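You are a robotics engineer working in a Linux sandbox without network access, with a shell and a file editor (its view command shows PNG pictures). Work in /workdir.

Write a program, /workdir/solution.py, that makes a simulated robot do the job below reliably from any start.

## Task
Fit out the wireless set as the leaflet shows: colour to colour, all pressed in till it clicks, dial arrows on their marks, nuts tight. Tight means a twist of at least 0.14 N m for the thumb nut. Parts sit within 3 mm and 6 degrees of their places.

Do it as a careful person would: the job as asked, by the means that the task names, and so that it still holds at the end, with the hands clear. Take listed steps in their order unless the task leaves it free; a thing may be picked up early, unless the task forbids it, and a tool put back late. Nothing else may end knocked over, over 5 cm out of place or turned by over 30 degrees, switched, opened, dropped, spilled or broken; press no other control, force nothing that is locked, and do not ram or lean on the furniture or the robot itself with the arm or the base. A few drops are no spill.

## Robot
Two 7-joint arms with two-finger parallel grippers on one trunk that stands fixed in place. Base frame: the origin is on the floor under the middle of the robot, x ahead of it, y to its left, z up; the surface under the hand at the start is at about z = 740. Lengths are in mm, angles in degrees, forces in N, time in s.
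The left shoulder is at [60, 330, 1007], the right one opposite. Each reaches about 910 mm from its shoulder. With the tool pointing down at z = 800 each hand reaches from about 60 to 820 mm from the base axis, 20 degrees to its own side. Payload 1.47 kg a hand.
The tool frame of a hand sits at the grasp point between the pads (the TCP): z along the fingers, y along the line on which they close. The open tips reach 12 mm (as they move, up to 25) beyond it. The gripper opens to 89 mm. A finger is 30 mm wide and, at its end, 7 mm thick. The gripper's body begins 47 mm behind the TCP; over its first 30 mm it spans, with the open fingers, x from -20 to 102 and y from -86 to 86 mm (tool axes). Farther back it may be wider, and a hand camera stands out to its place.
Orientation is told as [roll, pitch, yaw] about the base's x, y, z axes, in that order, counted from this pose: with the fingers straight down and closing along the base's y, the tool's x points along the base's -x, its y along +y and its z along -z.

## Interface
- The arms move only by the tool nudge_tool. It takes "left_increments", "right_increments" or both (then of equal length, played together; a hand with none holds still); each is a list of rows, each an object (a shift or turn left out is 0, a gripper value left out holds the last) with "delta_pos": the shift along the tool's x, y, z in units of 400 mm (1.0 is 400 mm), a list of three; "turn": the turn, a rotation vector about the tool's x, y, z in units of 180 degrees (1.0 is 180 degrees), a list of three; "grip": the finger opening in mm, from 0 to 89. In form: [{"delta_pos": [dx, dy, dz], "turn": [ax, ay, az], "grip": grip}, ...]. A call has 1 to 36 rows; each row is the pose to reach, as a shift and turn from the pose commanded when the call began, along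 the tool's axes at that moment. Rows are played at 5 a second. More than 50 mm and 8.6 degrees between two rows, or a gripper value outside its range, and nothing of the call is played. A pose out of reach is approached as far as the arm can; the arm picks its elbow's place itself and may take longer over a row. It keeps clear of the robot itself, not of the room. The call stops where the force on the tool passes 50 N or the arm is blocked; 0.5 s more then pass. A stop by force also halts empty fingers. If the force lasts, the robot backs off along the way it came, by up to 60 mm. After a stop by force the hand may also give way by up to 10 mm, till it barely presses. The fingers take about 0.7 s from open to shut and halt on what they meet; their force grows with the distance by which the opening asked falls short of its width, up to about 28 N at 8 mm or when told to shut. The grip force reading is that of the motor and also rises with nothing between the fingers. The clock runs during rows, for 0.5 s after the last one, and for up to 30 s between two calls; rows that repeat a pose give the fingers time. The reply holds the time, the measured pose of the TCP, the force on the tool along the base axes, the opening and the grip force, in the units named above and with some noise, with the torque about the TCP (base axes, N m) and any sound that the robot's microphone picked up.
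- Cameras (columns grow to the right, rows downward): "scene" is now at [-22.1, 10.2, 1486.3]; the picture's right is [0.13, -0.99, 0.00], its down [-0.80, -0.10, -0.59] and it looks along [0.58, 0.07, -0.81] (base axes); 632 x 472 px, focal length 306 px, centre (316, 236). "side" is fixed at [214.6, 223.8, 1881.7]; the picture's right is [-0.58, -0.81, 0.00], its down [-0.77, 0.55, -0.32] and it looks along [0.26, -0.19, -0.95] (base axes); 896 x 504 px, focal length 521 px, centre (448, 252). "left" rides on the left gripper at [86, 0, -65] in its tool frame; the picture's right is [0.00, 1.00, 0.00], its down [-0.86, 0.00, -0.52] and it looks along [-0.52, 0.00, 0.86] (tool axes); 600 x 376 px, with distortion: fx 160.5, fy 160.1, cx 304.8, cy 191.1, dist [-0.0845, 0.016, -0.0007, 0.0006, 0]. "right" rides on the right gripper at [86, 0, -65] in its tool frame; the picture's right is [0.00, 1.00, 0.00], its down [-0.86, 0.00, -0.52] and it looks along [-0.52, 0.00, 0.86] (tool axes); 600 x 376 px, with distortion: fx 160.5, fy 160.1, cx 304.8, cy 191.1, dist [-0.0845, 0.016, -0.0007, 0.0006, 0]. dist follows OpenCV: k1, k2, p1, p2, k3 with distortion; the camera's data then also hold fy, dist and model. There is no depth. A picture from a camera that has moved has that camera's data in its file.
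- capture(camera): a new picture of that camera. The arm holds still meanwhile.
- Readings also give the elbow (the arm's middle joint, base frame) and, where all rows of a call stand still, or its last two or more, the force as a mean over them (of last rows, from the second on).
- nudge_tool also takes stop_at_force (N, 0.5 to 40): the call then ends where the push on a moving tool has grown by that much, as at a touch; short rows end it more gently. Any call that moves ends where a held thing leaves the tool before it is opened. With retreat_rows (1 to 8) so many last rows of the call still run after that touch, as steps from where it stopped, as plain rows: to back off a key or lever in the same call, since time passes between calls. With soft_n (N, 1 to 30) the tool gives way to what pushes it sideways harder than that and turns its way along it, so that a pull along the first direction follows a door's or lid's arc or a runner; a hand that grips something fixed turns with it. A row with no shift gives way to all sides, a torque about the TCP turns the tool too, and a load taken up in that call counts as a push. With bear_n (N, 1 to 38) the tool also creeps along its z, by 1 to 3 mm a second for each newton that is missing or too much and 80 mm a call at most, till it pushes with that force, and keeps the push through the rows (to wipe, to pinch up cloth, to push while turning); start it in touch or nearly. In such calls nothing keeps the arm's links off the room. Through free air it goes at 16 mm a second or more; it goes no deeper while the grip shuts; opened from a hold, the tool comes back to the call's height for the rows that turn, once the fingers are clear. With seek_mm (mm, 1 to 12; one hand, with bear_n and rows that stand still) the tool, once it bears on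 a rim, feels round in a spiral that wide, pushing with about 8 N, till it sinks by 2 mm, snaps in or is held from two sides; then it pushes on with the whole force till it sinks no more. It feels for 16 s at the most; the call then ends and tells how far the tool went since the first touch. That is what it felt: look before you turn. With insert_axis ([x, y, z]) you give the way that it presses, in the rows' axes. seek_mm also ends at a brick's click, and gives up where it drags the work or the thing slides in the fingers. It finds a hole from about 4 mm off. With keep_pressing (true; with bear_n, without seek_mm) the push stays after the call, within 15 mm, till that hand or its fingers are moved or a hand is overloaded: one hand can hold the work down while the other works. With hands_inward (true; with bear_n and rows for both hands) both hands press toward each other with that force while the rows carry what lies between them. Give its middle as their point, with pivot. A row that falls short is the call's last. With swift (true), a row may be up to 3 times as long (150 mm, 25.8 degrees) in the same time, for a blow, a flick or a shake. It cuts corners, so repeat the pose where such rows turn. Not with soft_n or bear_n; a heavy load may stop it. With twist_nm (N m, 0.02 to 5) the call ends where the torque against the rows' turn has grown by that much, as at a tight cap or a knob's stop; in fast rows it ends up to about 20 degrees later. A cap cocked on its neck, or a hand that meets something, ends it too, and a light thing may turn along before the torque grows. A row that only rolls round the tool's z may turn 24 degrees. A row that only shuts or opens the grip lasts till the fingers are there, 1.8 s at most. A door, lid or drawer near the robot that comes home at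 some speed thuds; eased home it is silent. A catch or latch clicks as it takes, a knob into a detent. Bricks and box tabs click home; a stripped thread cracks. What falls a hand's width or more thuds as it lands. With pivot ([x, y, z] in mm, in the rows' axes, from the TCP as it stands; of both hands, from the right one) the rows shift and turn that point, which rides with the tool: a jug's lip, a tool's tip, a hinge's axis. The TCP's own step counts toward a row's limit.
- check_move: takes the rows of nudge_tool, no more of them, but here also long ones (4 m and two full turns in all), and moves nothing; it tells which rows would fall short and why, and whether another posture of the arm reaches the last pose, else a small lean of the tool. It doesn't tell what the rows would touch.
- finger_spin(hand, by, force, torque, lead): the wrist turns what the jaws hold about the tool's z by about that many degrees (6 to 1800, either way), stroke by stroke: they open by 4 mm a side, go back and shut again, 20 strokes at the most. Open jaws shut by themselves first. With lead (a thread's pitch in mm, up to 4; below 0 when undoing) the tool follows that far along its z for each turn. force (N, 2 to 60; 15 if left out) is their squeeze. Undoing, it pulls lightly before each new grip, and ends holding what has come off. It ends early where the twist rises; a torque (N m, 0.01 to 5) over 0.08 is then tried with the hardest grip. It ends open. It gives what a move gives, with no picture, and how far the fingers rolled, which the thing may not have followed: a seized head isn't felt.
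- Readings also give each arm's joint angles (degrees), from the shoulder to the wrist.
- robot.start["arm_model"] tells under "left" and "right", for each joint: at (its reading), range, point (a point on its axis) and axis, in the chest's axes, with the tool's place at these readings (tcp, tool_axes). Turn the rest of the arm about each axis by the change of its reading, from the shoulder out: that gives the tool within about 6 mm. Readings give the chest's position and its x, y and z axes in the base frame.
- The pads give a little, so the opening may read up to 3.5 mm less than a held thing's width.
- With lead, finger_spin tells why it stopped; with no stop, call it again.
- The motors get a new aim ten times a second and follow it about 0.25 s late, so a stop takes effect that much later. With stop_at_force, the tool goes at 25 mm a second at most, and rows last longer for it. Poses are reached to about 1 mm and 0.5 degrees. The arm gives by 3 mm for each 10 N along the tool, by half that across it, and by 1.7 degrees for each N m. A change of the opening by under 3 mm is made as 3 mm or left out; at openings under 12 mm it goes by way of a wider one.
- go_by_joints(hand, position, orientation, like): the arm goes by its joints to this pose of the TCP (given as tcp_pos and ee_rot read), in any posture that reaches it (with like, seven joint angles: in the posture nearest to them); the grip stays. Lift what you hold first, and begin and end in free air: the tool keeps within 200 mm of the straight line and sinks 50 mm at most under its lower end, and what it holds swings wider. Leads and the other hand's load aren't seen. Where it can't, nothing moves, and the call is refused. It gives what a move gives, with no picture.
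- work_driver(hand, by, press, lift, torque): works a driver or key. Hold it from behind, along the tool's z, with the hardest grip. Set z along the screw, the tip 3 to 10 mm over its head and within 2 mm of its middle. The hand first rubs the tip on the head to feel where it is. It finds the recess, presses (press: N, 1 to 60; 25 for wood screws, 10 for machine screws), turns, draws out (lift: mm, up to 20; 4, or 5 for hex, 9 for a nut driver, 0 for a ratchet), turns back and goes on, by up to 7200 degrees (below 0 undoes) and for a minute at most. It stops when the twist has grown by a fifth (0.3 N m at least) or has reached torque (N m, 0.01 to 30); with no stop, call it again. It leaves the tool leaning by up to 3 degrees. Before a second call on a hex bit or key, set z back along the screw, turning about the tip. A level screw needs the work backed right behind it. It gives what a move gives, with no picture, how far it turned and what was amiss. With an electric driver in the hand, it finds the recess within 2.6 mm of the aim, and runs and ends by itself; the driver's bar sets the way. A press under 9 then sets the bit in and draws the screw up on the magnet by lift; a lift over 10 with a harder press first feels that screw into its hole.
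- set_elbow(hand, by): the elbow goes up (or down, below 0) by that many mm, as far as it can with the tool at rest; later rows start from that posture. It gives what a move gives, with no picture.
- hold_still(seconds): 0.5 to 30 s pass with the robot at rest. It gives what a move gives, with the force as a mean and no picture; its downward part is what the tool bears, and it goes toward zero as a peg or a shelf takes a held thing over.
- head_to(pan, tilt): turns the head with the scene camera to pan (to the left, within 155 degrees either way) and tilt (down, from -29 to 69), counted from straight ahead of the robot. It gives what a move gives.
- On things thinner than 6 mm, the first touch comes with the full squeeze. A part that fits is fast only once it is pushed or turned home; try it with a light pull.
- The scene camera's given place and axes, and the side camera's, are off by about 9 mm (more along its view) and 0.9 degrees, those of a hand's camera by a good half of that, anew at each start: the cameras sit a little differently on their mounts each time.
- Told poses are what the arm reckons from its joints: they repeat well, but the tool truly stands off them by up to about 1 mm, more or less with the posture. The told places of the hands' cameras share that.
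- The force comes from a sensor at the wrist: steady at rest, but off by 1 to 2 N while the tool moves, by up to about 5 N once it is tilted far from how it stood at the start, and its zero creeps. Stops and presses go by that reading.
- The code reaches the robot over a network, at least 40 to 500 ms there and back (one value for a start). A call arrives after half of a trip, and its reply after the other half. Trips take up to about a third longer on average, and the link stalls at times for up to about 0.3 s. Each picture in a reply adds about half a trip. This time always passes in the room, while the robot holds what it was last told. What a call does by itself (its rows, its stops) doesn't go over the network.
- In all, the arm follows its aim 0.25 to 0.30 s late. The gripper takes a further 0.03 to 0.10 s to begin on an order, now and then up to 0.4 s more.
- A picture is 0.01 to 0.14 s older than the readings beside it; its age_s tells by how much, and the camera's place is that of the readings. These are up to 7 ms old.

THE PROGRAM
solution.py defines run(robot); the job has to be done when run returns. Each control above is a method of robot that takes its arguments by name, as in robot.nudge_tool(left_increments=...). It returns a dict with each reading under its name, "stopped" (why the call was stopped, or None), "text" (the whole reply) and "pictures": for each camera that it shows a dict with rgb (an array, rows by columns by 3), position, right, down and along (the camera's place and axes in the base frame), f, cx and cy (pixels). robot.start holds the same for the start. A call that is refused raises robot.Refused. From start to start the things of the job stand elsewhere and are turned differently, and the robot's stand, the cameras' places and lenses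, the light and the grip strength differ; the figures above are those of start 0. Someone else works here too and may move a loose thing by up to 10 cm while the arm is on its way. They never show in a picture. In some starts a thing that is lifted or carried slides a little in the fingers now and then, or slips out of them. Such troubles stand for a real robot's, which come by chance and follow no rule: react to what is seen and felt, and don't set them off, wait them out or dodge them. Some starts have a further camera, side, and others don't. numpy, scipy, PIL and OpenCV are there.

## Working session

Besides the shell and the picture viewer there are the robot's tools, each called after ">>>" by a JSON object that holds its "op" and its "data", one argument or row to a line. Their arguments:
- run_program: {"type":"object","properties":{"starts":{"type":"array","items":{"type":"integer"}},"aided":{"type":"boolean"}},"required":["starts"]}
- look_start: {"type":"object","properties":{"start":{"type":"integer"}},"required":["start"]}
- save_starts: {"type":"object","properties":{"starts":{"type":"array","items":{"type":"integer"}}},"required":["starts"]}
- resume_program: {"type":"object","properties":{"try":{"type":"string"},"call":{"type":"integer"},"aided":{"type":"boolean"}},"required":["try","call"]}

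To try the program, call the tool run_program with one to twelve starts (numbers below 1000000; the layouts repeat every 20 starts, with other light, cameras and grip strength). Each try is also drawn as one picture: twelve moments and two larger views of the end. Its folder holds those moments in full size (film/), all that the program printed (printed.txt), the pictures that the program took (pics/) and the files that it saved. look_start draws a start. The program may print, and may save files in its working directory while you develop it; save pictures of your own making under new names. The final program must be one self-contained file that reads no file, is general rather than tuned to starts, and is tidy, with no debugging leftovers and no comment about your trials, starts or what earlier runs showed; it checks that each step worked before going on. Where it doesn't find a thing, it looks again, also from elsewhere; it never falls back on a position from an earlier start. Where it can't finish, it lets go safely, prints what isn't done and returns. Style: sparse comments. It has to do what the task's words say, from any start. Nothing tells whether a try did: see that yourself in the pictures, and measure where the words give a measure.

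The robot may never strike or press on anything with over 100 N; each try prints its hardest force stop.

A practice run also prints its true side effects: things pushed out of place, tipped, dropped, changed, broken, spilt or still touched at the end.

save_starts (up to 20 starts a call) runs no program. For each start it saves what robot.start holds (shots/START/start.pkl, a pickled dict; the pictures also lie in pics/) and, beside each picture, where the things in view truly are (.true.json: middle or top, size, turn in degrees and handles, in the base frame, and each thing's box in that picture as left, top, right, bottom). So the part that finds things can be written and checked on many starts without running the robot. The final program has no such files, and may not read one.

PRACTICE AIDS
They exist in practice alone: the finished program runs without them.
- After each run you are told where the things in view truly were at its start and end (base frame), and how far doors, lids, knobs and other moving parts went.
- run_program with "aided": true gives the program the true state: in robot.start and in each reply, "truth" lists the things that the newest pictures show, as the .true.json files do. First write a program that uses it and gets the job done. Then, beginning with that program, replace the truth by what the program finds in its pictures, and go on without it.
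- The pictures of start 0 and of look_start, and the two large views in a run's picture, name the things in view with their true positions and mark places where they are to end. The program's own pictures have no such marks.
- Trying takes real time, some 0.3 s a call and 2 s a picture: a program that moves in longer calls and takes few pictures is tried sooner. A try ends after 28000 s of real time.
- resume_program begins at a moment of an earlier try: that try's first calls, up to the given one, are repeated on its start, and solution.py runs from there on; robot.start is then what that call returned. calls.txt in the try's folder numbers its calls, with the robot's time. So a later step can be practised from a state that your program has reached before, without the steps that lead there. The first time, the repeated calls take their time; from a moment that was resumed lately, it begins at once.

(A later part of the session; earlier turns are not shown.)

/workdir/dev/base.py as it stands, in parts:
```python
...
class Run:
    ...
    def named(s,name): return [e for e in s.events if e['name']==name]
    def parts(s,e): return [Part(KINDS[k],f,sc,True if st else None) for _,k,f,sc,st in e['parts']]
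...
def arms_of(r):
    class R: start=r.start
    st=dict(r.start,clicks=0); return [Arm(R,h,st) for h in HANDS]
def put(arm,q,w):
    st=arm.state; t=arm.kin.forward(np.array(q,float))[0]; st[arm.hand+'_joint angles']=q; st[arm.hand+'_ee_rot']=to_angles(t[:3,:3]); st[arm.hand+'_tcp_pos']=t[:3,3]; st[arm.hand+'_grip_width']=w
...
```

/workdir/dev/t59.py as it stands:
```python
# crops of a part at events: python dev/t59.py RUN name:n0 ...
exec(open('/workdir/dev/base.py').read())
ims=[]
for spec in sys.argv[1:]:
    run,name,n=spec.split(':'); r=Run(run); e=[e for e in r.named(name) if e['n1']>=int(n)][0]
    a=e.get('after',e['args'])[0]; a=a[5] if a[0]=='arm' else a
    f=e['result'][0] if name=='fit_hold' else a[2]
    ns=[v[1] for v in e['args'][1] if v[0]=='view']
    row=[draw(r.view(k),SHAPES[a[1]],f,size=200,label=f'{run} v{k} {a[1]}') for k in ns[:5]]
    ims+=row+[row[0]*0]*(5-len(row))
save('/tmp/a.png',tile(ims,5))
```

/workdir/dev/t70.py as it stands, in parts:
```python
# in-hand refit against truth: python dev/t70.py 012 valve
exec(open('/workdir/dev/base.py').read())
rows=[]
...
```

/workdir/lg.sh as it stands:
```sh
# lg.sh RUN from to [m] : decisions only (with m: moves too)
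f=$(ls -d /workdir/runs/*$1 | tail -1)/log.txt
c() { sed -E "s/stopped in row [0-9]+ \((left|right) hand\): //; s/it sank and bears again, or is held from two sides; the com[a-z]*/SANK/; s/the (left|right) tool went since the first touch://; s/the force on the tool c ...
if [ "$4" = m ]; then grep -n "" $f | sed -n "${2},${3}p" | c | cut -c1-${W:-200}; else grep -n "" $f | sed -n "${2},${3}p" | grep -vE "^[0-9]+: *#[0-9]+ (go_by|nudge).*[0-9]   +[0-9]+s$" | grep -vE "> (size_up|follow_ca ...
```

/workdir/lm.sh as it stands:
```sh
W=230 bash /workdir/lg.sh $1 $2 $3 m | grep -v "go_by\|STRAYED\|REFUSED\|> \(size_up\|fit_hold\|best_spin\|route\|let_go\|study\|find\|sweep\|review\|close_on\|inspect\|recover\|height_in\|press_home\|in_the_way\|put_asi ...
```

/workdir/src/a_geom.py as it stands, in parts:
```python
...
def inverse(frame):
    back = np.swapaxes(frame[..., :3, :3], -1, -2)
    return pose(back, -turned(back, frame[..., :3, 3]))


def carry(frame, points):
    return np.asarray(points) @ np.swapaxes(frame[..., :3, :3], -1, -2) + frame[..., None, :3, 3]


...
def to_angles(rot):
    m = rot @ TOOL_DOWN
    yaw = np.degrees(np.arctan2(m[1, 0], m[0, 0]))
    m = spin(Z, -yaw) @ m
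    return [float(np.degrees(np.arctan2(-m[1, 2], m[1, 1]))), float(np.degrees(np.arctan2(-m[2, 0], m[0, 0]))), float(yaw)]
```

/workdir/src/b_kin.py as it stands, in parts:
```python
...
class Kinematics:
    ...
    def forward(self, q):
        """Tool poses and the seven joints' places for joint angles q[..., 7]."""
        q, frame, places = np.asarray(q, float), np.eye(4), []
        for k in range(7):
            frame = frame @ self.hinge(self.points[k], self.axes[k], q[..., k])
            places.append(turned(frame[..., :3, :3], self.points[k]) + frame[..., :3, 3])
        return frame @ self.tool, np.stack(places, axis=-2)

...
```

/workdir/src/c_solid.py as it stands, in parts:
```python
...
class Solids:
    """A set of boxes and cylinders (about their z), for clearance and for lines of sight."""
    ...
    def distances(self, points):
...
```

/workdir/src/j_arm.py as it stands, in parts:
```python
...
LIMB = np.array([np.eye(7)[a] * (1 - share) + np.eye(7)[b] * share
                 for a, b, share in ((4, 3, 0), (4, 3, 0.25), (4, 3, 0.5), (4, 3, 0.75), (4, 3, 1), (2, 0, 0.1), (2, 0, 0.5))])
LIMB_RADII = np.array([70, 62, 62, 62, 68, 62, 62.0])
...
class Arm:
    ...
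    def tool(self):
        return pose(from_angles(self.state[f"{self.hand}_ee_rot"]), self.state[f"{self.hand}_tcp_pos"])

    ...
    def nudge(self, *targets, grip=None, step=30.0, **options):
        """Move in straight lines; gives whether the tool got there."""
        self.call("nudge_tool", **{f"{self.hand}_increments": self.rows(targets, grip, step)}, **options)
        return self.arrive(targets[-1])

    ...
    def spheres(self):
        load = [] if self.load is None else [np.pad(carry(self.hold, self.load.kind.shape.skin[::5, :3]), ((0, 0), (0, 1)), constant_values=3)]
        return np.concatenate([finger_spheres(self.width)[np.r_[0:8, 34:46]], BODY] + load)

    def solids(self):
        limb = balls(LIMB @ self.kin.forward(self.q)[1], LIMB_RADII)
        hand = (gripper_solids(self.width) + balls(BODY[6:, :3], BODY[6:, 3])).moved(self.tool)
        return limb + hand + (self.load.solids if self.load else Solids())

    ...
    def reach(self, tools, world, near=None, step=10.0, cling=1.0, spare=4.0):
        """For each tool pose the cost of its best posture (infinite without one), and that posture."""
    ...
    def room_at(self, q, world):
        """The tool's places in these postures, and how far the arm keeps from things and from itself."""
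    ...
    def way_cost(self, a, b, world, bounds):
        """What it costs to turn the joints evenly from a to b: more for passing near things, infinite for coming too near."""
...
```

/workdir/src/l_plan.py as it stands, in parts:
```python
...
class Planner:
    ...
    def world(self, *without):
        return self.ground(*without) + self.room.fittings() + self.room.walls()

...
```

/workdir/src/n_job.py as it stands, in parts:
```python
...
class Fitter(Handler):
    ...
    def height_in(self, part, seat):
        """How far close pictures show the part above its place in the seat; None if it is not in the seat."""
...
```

```bash
cd /workdir
cat > /tmp/z.py <<'E'
exec(open('/workdir/dev/base.py').read())
for n,call,q in (('400',898,[15,31,8,70,16,101,46]),('410',1876,[36,-19,-7,138,-33,30,-125]),('411',1001,[0,14,44,106,-12,48,-123]),('415',864,[-14,24,29,107,25,61,59]),('419',1340,[17,18,-6,109,-34,13,-81]),('419',1995,[-8,18,16,126,-40,-15,-137])):
    r=Run(n); arms=arms_of(r); e=[e for e in r.named('fit_hold') if e['n0']<=call][-1]; h=e['args'][0]
    A,B=arms if h[1]=='left' else arms[::-1]; put(A,h[6],h[3]); put(B,q,89)
    S=A.solids(); sp=B.spheres(); P=np.r_[np.c_[carry(B.tool,sp[:,:3]),sp[:,3]],np.c_[LIMB@B.kin.forward(B.q)[1],LIMB_RADII]]
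    d=S.distances(P[:,:3])-P[:,3:]; i,j=np.unravel_index(d.argmin(),d.shape)
    print(n,'gap %.0f'%d.min(),'mover',carry(inverse(B.tool),P[i:i+1,:3])[0].round(),P[i,3],'holder',carry(inverse(A.tool),S.frames[j:j+1,:3,3])[0].round(),S.halves[j].round(),'q6',round(A.q[5]),q[5])
print(carry(inverse(B.tool),B.kin.forward(B.q)[1]).round())
E
python /tmp/z.py; grep -n "def gripper_solids" -A10 src/*.py | cut -c1-200; W=170 bash lg.sh 415 1138 1148 m;  W=170 bash lg.sh 411 1350 1358 m
```

```text
400 gap 57 mover [  0.  75. -60.] 11.0 holder [  62.   -0. -105.] [17. 17. 16.] q6 56 101
410 gap 322 mover [  0. -76. -60.] 11.0 holder [ -14.  -75. -247.] [66. 66. 63.] q6 44 30
411 gap 258 mover [  0.  76. -60.] 11.0 holder [-100. -129. -254.] [59. 59. 56.] q6 74 48
415 gap 1 mover [ -6.   0. -63.] 17.0 holder [  0.  38. -57.] [10. 21. 18.] q6 60 61
419 gap -18 mover [ 92.   0. -74.] 19.0 holder [  0.   0. -94.] [21. 49. 46.] q6 37 13
419 gap 2 mover [-15. -45.  12.] 0.0 holder [  0. -30. -32.] [13.  9. 14.] q6 36 -15
[[ 354.   26. -521.]
 [ 354.   26. -521.]
 [  89.  -12. -640.]
 [  67.   -6. -593.]
 [  56.   52. -247.]
 [  56.   52. -247.]
 [   0.   -0. -150.]]
src/c_solid.py:78:def gripper_solids(width):
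src/c_solid.py-79-    tip, half = tip_reach(width), width / 2
src/c_solid.py-80-    solids = box((-21, 21), (-49, 49), (-140, -47))
src/c_solid.py-81-    for side in (-1, 1):
src/c_solid.py-82-        solids += box((-15, 15), (side * half, side * (half + 8)), (tip - 42, tip))
src/c_solid.py-83-        solids += box((-13, 13), (side * (half - 1), side * (half + 17)), (tip - 70, tip - 42))
src/c_solid.py-84-        solids += box((-10, 10), (side * half, side * (half + 29)), (-75, tip - 53))
src/c_solid.py-85-        solids += box((-10, 10), (side * half, side * (half + 42)), (-75, tip - 63))
src/c_solid.py-86-    return solids
src/c_solid.py-87-
src/c_solid.py-88-
1138:   < fit_hold [[517.1 80.6 858.1] z[-2 0 100] x-90 0.34 0.28]
1139:   #854 go_by l t=2039 [592 80.6 905.1] [-0 -19 180] g 88.3
1140:   REFUSED go_by_joints it found no way there; nothing moved [7 10 -1 126 52 53 60] from [11 44 19 64 -5 91 28]
1141:   REFUSED go_by_joints it found no way there; nothing moved [9 27 9 95 23 72 44] from [11 44 19 64 -5 91 28]
1142:   REFUSED go_by_joints it found no way there; nothing moved [10 36 14 79 9 81 36] from [11 44 19 64 -5 91 28]
1143:   #859 nudge l t=2043 [569.5 78.6 902 ] [4 -23 -165] F [13.1 -0.1 3.1] g 88.3
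1144:   REFUSED go_by_joints it found no way there; nothing moved [9 27 9 95 23 72 44] from [3 38 24 77 3 82 39]
1145:   #861 nudge l t=2046 [554.5 92.4 895.6] [6 -28 -145] F [28.4 5.7 2.9] g 88.8
1146:   REFUSED go_by_joints it found no way there; nothing moved [7 10 -1 126 52 53 60] from [-9 31 30 93 12 71 51]
1147:   REFUSED go_by_joints it found no way there; nothing moved [-1 21 14 110 32 62 55] from [-9 31 30 93 12 71 51]
1148:   #864 nudge l t=2048 [538.8 117.5 882.4] [3 -33 -122] F [47.7 4.1 3.6] g 84.8
1350:   #992 nudge r t=2024 [602.1 -1.2 940.9] [3 -5 -8] F [8.7 -21.5 7.3] g 88.4 [right hand out of reach, approached as far as the arm can: row 9 (row 9: the arm would 
1351:   #993 go_by r t=2026 [495.5 31.8 990.7] [0 -19 30] g 88.8
1352:   REFUSED go_by_joints it found no way there; nothing moved [36 39 3 74 -2 66 -8] from [-7 8 50 113 -14 44 -160]
1353:   REFUSED go_by_joints it found no way there; nothing moved [15 23 27 93 -8 55 -84] from [-7 8 50 113 -14 44 -160]
1354:   REFUSED go_by_joints it found no way there; nothing moved [4 15 38 103 -11 50 -122] from [-7 8 50 113 -14 44 -160]
1355:   REFUSED go_by_joints it found no way there; nothing moved [-2 12 44 108 -12 47 -141] from [-7 8 50 113 -14 44 -160]
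1356:   #999 nudge r t=2029 [509.5 38.1 990.7] [8 -15 8] F [-2.6 -0.9 -1 ] g 88.8
1357:   REFUSED go_by_joints it found no way there; nothing moved [4 15 38 103 -11 50 -122] from [-4 12 46 108 -13 47 -140]
1358:   #1001 nudge r t=2031 [508.7 51.8 985 ] [13 -10 -10] F [-26.5 -1 3.4] g 89.7
```

```bash
cd /workdir && cat > /tmp/z.py <<'E'
exec(open('/workdir/dev/base.py').read())
r=Run('415'); arms=arms_of(r); e=[e for e in r.named('fit_hold') if e['n0']<=864][-1]; h=e['args'][0]
A,B=arms if h[1]=='left' else arms[::-1]; put(A,h[6],h[3]); a,b=np.array([11,44,19,64,-5,91,28.]),np.array([7,10,-1,126,52,53,60.]); put(B,a,89)
P=Planner(r.room,arms,r.parts(e)); w=P.world()+A.solids()
Q=np.linspace(a,b,12); print(B.room_at(Q,w)[1].round(), B.room_at(Q,A.solids())[1].round(), B.room_at(Q,Solids())[1].round(), B.way_cost(a,b,w,None))
print(A.tool[:3,3], to_angles(A.tool[:3,:3]))
E
python /tmp/z.py;  W=170 bash lg.sh 415 1126 1139 m;  W=170 bash lg.sh 411 1340 1350 m | cut -c1-330; grep -h "REFUSED" runs/012*/log.txt | sed 's/^ *//' | cut -c1-70 | sed 's/\[.*//' | sort | uniq -c
```

```text
[-36. -29. -27. -25. -20. -16. -19. -12.  -9.   1.  20.  28.] [-36. -29. -27. -25. -20. -16. -19. -12.  -9.   1.  20.  40.] [132. 132. 132. 132. 133. 134. 136. 138. 141. 144. 141. 134.] 109.47637296538275
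[519.73  80.54 874.95] [-0.06167651382596132, -0.2683524204720581, -7.409490916582698]
1126:  #845 nudge r t=2019 [663.2 -295.6 792.3] [0 0 146] F [0.3 -0.1 0 ] g 54.1
1127:  #846 nudge r t=2021 [663 -295.9 769.1] [0 0 146] F [-0.1 0 0 ] g 54.1 {saf: 7}  
1128:  #847 nudge r t=2023 [663.2 -295.9 769.3] [0 0 146] g 34.4
1129: < close_on  <dial [663.9 -295.6 751.3] z[0 0 100] x63 s=0.56 | T-off [0.1 -0.4 0.7] yaw=63.0 tilt=0>
1130: #848 nudge r t=2025 [663.2 -295.9 781.1] [0 0 146] F [0.3 0 -1 ] g 34.4
1131: #849 nudge r t=2027 [663.1 -295.6 824.3] [0 0 146] g 34.4
1132: > insert right <dial [663.1 -295.6 806.6] z[0 0 100] x63 s=0.56 | T-off [0.9 -0.4 -0.6] yaw=63.0 tilt=0> seat dial arr(1, 4, 4)
1133:  #850 go_by r t=2030 [429.8 -179.7 1080.6] [0 0 -135] F [0.1 0.1 -1 ] g 34.4
1134:  #851 go_by r t=2033 [520.2 80.3 890 ] [0 -0 -7] g 34.4
1135:  #852 nudge r t=2034 [519.7 80.3 875.3] [-0 -0 -8] g 34.4
1136:  > study_hold right <dial [519.8 80.3 857.6] z[0 0 100] x-90 s=0.56 | T-off [-1.8 -0.3 0.4] yaw=-90.0 tilt=0> False
1137:   > fit_hold right <dial [519.8 80.3 857.6] z[0 0 100] x-90 s=0.56 | T-off [-1.8 -0.3 0.4] yaw=-90.0 tilt=0> [v853]
1138:   < fit_hold [[517.1 80.6 858.1] z[-2 0 100] x-90 0.34 0.28]
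1139:   #854 go_by l t=2039 [592 80.6 905.1] [-0 -19 180] g 88.3
1340:  #983 nudge l t=2016 [576.2 365.2 886.7] [-0 -30 -105] g 13.7
1341:  > study_hold left <red plug [570.9 345.3 861.8] z[0 0 100] x-105 s=0.64 | T-off [0.1 -0.3 1.2] yaw=-72.0 tilt=1> False
1342:   > fit_hold left <red plug [570.9 345.3 861.8] z[0 0 100] x-105 s=0.64 | T-off [0.1 -0.3 1.2] yaw=-72.0 tilt=1> [v984]
1343:   < fit_hold [[570.1 342.3 862.7] z[0 0 100] x-105 0.56 0.48]
1344:   #985 go_by l t=2017 [531 58.6 990.4] [-0 -30 -135] g 13.7
1345:   REFUSED go_by_joints it found no way there; nothing moved [43 36 -4 79 -3 60 -138] from [-17 -34 -3 121 -2 94 -140]
1346:   #988 go_by r t=2020 [551 -256.4 1067 ] [-1 -3 -31] F [0.1 0.1 -1 ] g 88.8
1347:   REFUSED go_by_joints it found no way there; nothing moved [43 36 -4 79 -3 60 -138] from [10 1 0 100 -3 77 -139]
1348:   #990 go_by r t=2021 [596.2 -94.8 992.5] [-0 -5 -16] g 88.8
1349:   REFUSED go_by_joints it found no way there; nothing moved [43 36 -4 79 -3 60 -138] from [26 19 -2 89 -3 68 -138]
1350:   #992 nudge r t=2024 [602.1 -1.2 940.9] [3 -5 -8] F [8.7 -21.5 7.3] g 88.4 [right hand out of reach, approached as far as the arm can: row 9 (row 9: the arm would 
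    323 REFUSED go_by_joints it found no way there; nothing moved 
```

```bash
cd /workdir && f() { C=${4:-165} bash lm.sh $1 $2 $3 "s/xx//" | grep -v "< inspect\|> advance\|! inspect\|! advance\|< advance\|! close\|! insert\|> seek\|< seek\|fit_hold\|> insert" | grep -v "^[0-9]*: *#.* g [0-9.]*$" ; echo; }; f 419 985 1210; f 405 1010 1095 | head -14;  f 405 1320 1380 | head -14
```

```text
990:  < size_up False <cream coil [801.8 289.1 781.5] z[0 0 100] x-179 s=0.22 | T-off [-179.8 -364.1 -6.5] yaw=88.0 tilt=30>
1003:  ~ the cream coil was not where it had been seen
1017:  < size_up True <cream coil [716.8 284.7 827.5] z[100 -3 0] x90 s=0.37 | T-off [-94.8 -359.7 -52.5] yaw=88.0 tilt=30>
1025:  < size_up True <cream coil [715.5 284.6 827.5] z[100 7 0] x106 s=0.36 | T-off [-93.5 -359.6 -52.5] yaw=88.0 tilt=30>
1028: < route move 7.5 [grip left w56 [-13.6 1.5 -3.7] z[100 0 0] x-90, grip right w19 [0 4.7 32.1] z[0 -50 -87] x-90] -> [645.4 179.5 872.5] z[0 0 100] x91 SEAT
1032:  #790 l t=1762 [711.8 285.2 841.5] [0 -0 162] g 72.8 {saf: 7} 
1036:  ~ the cream coil was not caught
1051:  < size_up True <cream coil [714.2 282.8 827.5] z[97 24 0] x132 s=0.34 | T-off [-92.2 -357.8 -52.5] yaw=88.0 tilt=30>
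1058:  < size_up True <cream coil [713.5 282.8 827.5] z[94 34 0] x157 s=0.35 | T-off [-91.5 -357.8 -52.5] yaw=88.0 tilt=30>
1061: < route move 9.1 [grip left w56 [-20.6 -0 -4 ] z[100 0 0] x-27, grip right w19 [0 4.7 32.1] z[0 -50 -87] x-90] -> [645.4 179.5 872.5] z[0 0 100] x91 SEAT
1066:  #815 l t=1802 [709.4 281.3 848.4] [-0 0 -160] g 76.0 {saf: 7} 
1070:  ~ the cream coil was not caught
1112: < size_up True <silver valve [495.3 436.3 775.1] z[49 86 13] x60 s=0.45 | T-off [0.7 -3.3 -0.1] yaw=178.0 tilt=83>
1114: < size_up True <blue valve [579.9 415 775 ] z[98 -18 13] x12 s=0.59 >
1116: < size_up True <silver valve [707.3 576.7 764.2] z[-33 92 -22] x-59 s=0.49 | T-off [-211.3 -143.7 10.8] yaw=178.0 tilt=83>
1118: < size_up True <orange valve [590.6 508.7 775.1] z[70 -70 13] x-45 s=0.63 >
1131:  < size_up True <cream coil [621.5 -71.3 789.8] z[-7 6 100] x106 s=0.47 | T-off [0.5 -3.7 -14.8] yaw=88.0 tilt=30>
1134: < route move 4.2 [grip left w56 [-8 0 5.6] z[0 0 -100] x180] -> [645.1 178.9 872.5] z[0 0 100] x-89 SEAT
1140:  #888 l t=1902 [623.4 -78.9 795.7] [-3 4 106] g 60.8 {saf: 7} 
1166:  #909 l t=1950 [646.7 165.3 875.4] [-0 -16 91] F [0.5 -0.2 8.9] g 56.0 {bear_n: 12, seek_mm: 3}  [ [-0.6, -4.6, -4.6]]
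1167:  #910 l t=1956 [647.4 167 852 ] [-0 -16 91] F [-0.1 2.5 14.7] g 53.2 {saf: 35} 
1169: < insert False left <cream coil [647.2 176.6 848.5] z[0 -1 100] x91 s=0.47 | T-off [-4.2 1.4 4.5] yaw=91.0 tilt=36>
1180: < height_in 0.68 <cream coil [645.3 178.9 873.2] z[0 0 100] x-89 s=0.35 | T-off [-2.3 -0.9 -20.2] yaw=91.0 tilt=36>
1185:  #924 l t=1982 [645.1 175.7 886 ] [-0 0 -135] F [0.9 -3.7 3.1] g 0.0 {saf: 40} 
1188: < press_home False <cream coil [645.3 178.9 873.2] z[0 0 100] x-89 s=0.35 | T-off [-3.3 1.1 -20.2] yaw=93.0 tilt=41>
1194: < height_in 2.32 <cream coil [645.2 179.1 874.8] z[0 1 100] x-89 s=0.35 | T-off [-3.2 0.9 -21.8] yaw=93.0 tilt=41>
1199:  #936 l t=2008 [645.2 179.3 887.7] [-0 0 105] g 0.0 {saf: 40} 
1202: < press_home False <cream coil [645.2 179.1 874.8] z[0 1 100] x-89 s=0.35 | T-off [-4.2 2.9 -21.8] yaw=95.0 tilt=45>
1208: < height_in 0.33 <cream coil [645 179 872.8] z[0 0 100] x-89 s=0.32 | T-off [-4 3 -19.8] yaw=95.0 tilt=45>

1020:  < size_up True <green coil [737.9 -186.6 805.5] z[0 0 100] x94 s=0.65 | T-off [1.1 -0.4 -13.5] yaw=-86.0 tilt=0>
1022:  < size_up True <red coil [742.6 -248 801.5] z[0 0 100] x94 s=0.67 | T-off [0.4 -0 -13.5] yaw=-86.0 tilt=0>
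1025: < route move 6.6 [grip right w19 [-0 40 -1.5] z[0 -97 -26] x-90, grip left w19 [-0 0.3 42 ] z[0 0 -100] x-90] -> [649.4 284.8 880.5] z[0 0 100] x90 SEAT
1027:  ~ out of reach
1040:  < size_up True <green coil [737.9 -186.6 805.5] z[0 0 100] x94 s=0.64 | T-off [1.1 -0.4 -13.5] yaw=-86.0 tilt=0>
1042:  < size_up True <red coil [742.6 -248 801.5] z[0 0 100] x94 s=0.66 | T-off [0.4 -0 -13.5] yaw=-86.0 tilt=0>
1045: < route move 8.1 [grip left w72 [5.4 2 5 ] z[-71 -26 -66] x159] -> [649.4 284.8 880.5] z[0 0 100] x90 SEAT
1052:  #783 l t=1764 [736.2 -181.8 810.2] [-30 41 73] F [0.5 0.2 0 ] g 88.7 {saf: 7}  
1066:  #792 l t=1783 [651.3 293.9 888 ] [-29 42 70] g 68.3 {bear_n: 12, seek_mm: 3}  SANK [ [3.5, 3.7, -11.8]]
1067:  #793 l t=1789 [657.5 294 876.4] [-30 42 69] F [2.8 0.1 26.1] g 69.5 {saf: 35}  
1069: < insert False left <green coil [659.5 288.8 871.5] z[0 2 100] x90 s=0.64 | T-off [-3.5 1.2 -4.5] yaw=-90.0 tilt=0>
1080: < height_in -1.09 <green coil [649.4 285.1 879.4] z[0 3 100] x-90 s=0.42 | T-off [6.6 3.9 -12.4] yaw=-90.0 tilt=0>
1085:  #807 l t=1817 [656.6 284.1 940.2] [0 2 -165] F [0.2 0.1 1.8] g 0.0 {saf: 40}  FORCE asked;  
1087: < press_home False <green coil [649.4 285.1 879.4] z[0 3 100] x-90 s=0.42 | T-off [-38.4 70.9 -117.4] yaw=-90.0 tilt=82>
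1328:   #1019 l t=2186 [512.3 92.9 980.6] [-51 2 -44] g 29.6 {saf: 7}  
1338: < hand_over  right
1349:  #1032 l t=2212 [645 170.2 913.3] [1 16 -180] F [1.2 0.3 0.1] g 18.9 {bear_n: 12, seek_mm: 3}  SANK [ [1.0, 4.5, -11.7]]
1350:  #1033 l t=2218 [651.3 169.9 910.9] [1 18 -180] F [0.2 0.4 1.2] g 19.2 {saf: 35}  FORCE asked;  
1351: < insert False left <cream coil [658.4 169.4 875.9] z[-5 1 100] x-90 s=0.64 | T-off [-0.4 -0.4 -16.9] yaw=90.0 tilt=1>
1363: < height_in 4.98 <cream coil [649.6 164.6 877.5] z[-1 0 100] x-90 s=0.32 | T-off [7.4 4.4 -18.5] yaw=90.0 tilt=0>
1368:  #1047 l t=2247 [657.1 164.3 925.1] [-2 1 105] F [0.6 0.2 3.3] g 0.0 {saf: 40}  FORCE asked;  
1370: < press_home False <cream coil [649.6 164.6 877.5] z[-1 0 100] x-90 s=0.32 | T-off [13.4 22.4 -23.5] yaw=94.0 tilt=32>
1376: < height_in  <cream coil [649.1 164.9 881.3] z[0 0 100] x-90 s=0.24 | T-off [13.9 22.1 -27.3] yaw=94.0 tilt=32>
1377: ~ the cream coil is not fast
```

```bash
cd /workdir
sed -n 106,165p src/i_find.py; grep -h "< height_in" runs/012*/log.txt | sed -E 's/.*height_in ([-0-9.]*) <([a-z]+ )?([a-z]+) .* s=([0-9.]+).*/\3 \4/' | sort | awk '{a[$1]=a[$1]" "$2} END{for(k in a){n=split(a[k],v," "); print k,n,v[1],v[2],v[3],v[4],"med",v[int(n/2)]}}'
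```

```text
def match(kind, frames, views, cover, ground=None):
    """How well the views bear out each pose; less for one that floats above the ground or cuts into it."""
    score = np.sqrt(edge_score(kind.shape, frames, views, cover, 0.3) * skin_score(kind.shape, frames, views, cover))
    if ground is None:
        return score
    gap = gaps(kind, frames, ground)
    return score / np.sqrt(1 + (np.minimum(gap + 0.7, 0) / 4) ** 2 + (np.maximum(gap - kind.raised - 1, 0) / 12) ** 2)


def best_views(views, place, cover, count):
    seeing = [view for view in views if view.shows(place[None] + 6 * Z, cover)[0]]
    return sorted(seeing, key=lambda view: np.linalg.norm(view.eye - place))[:count]


def hole_depth(frame, views, cover):
    """Above zero if the middle of a knob's underside looks darker than the ring about it, below zero if it looks plain."""
    middles, ring = carry(frame, np.r_[circle(6) * 1.2, [0 * Z]] - 11.3 * Z), carry(frame, circle(12) * 6.5 - 11.3 * Z)
    total = 0.0
    for view in views:
        facing = dot(unit(middles[-1] - view.eye), frame[:3, 2])
        if facing > 0.4 and view.shows(middles - frame[:3, 2], cover).all():
            dark = np.percentile(view.tones(view.project(ring))[0], 30) - view.tones(view.project(middles))[0].min()
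            total += np.clip(dark - 0.2, -0.2, 0.4) * (facing * 150 / np.linalg.norm(middles[-1] - view.eye)) ** 2
    return total


def polish(kind, frames, views, cover, ground):
    """The best pose near these or their reverses, free or resting squarely, and its match."""
    free = refine(kind.shape, np.r_[frames, frames @ REVERSE], views, (4, 3, 2, 1.5), cover)
    square = refine(kind.shape, settled(kind, free, ground), views, (3, 2, 1.5), cover, LEVEL)
    frames, props = np.r_[free, square], np.sum(ground.distances(carry(free, kind.shape.hull)).min(axis=1) < 2.5, axis=1)
    scores = match(kind, frames, views, cover, ground)
    pick = np.argmax(scores * np.r_[np.where(props > 1, 0.95, 0.8), np.ones(len(square))])
    best = frames[pick]
    if kind.name == "knob" and hole_depth(best @ REVERSE, views, cover) > hole_depth(best, views, cover):
        best = best @ REVERSE
    return best, scores[pick]


def fit_at(kind, patch, place, views, cover, ground):
    """The best pose of a kind of part whose patch is near this place, and its match."""
    cover, ground = cover.near(place, 130), ground.near(place, 80)
    views = best_views(views, place, cover, 6)
    if len(views) < 2:
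        return pose(pos=place), 0.0
    frames = np.concatenate([pose(patch.turns, place - patch.turns @ anchor) for anchor in patch.anchors])
    frames = shifted(frames, np.outer(np.clip(-gaps(kind, frames, ground), -10, 10), Z))
    rough = skin_score(kind.shape, frames, views[:3], cover) + edge_score(kind.shape, frames, views[:3], cover, slack=2.5)
    rough /= 1 + (np.minimum(gaps(kind, frames, ground), 0) / 12) ** 2
    frames = refine(kind.shape, frames[np.argsort(-rough)[:12]], views, (patch.radius / 4 + 4, 5, 4), cover)
    return polish(kind, frames[np.argsort(-match(kind, frames, views, cover, ground))[:3]], views, cover, ground)


def stands_out(layer, patch, step):
    """How much more of the paint lies within the patch's outline than about it and in its hole."""
    size = round(1.5 * patch.radius / step) + 1
    radii = np.hypot(*np.mgrid[-size:size + 1, -size:size + 1]) * step
    inner = ramp(patch.radius - radii, step) * ramp(radii - patch.hole, step) if patch.hole else ramp(patch.radius - radii, step)
    outer = ramp(radii - patch.radius - step, step) * (radii <= size * step) + 4 * (radii < patch.hole - step)
dial 6 0.42 0.43 0.52 0.53 med 0.52
nut 48 0.48 0.48 0.49 0.49 med 0.73
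cartridge 3 0.64 0.66 0.77  med 0.64
link 18 0.48 0.50 0.50 0.52 med 0.65
knob 3 0.78 0.82 0.85  med 0.78
valve 38 0.32 0.33 0.36 0.37 med 0.43
plug 37 0.13 0.48 0.56 0.61 med 0.68
coil 7 0.12 0.24 0.32 0.32 med 0.32
```

```bash
cd /workdir && python dev/t59.py 419:size_up:885 412:size_up:905 412:size_up:1010 412:size_up:1750 ; C=150 bash lm.sh 412 1200 1345 "s/xx//" | grep "size_up\|lay_down\|< route\|~" | cut -c1-150
```

```text
1204:  < size_up False <silver valve [363.6 526.6 804 ] z[0 0 100] x-75 s=0.29 | T-off [-0.6 0.4 -2 ] yaw=90.0 tilt=0>
1211:  < size_up False <silver valve [363.6 526.6 804 ] z[0 0 100] x-75 s=0.30 | T-off [-0.6 0.4 -2 ] yaw=90.0 tilt=0>
1220:  ~ the silver valve was not where it had been seen
1235:  < size_up True <silver valve [292.3 406.7 772.6] z[-17 90 41] x120 s=0.45 | T-off [70.7 120.3 29.4] yaw=90.0 tilt=0>
1240: < route move 3.8 [grip left w44 [-5.4 0.7 29.5] z[50 -7 -87] x172] -> [363.6 526.6 804 ] z[0 0 100] x-142 REST
1253: > lay_down left <silver valve [292.7 406.3 827.4] z[-17 90 41] x120 s=0.45 | T-off [70.3 120.7 -25.4] yaw=90.0 tilt=0> arr(24, 4, 4)
1286: < lay_down  left
1297:  < size_up False <silver valve [363.6 526.6 804 ] z[0 0 100] x-22 s=0.30 | T-off [8.4 95.4 -38 ] yaw=-154.0 tilt=102>
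1302:  < size_up False <silver valve [363.6 526.6 804 ] z[0 0 100] x-22 s=0.27 | T-off [8.4 95.4 -38 ] yaw=-154.0 tilt=102>
1311:  ~ the silver valve was not where it had been seen
1323:  < size_up False <silver valve [372.9 625.7 765 ] z[-32 92 -23] x-70 s=0.25 | T-off [21.1 7.3 0 ] yaw=-173.0 tilt=100>
1330:  < size_up False <silver valve [372.9 625.7 765 ] z[-32 92 -23] x-70 s=0.21 | T-off [21.1 7.3 0 ] yaw=-173.0 tilt=100>
1340:  ~ the silver valve was not where it had been seen
```

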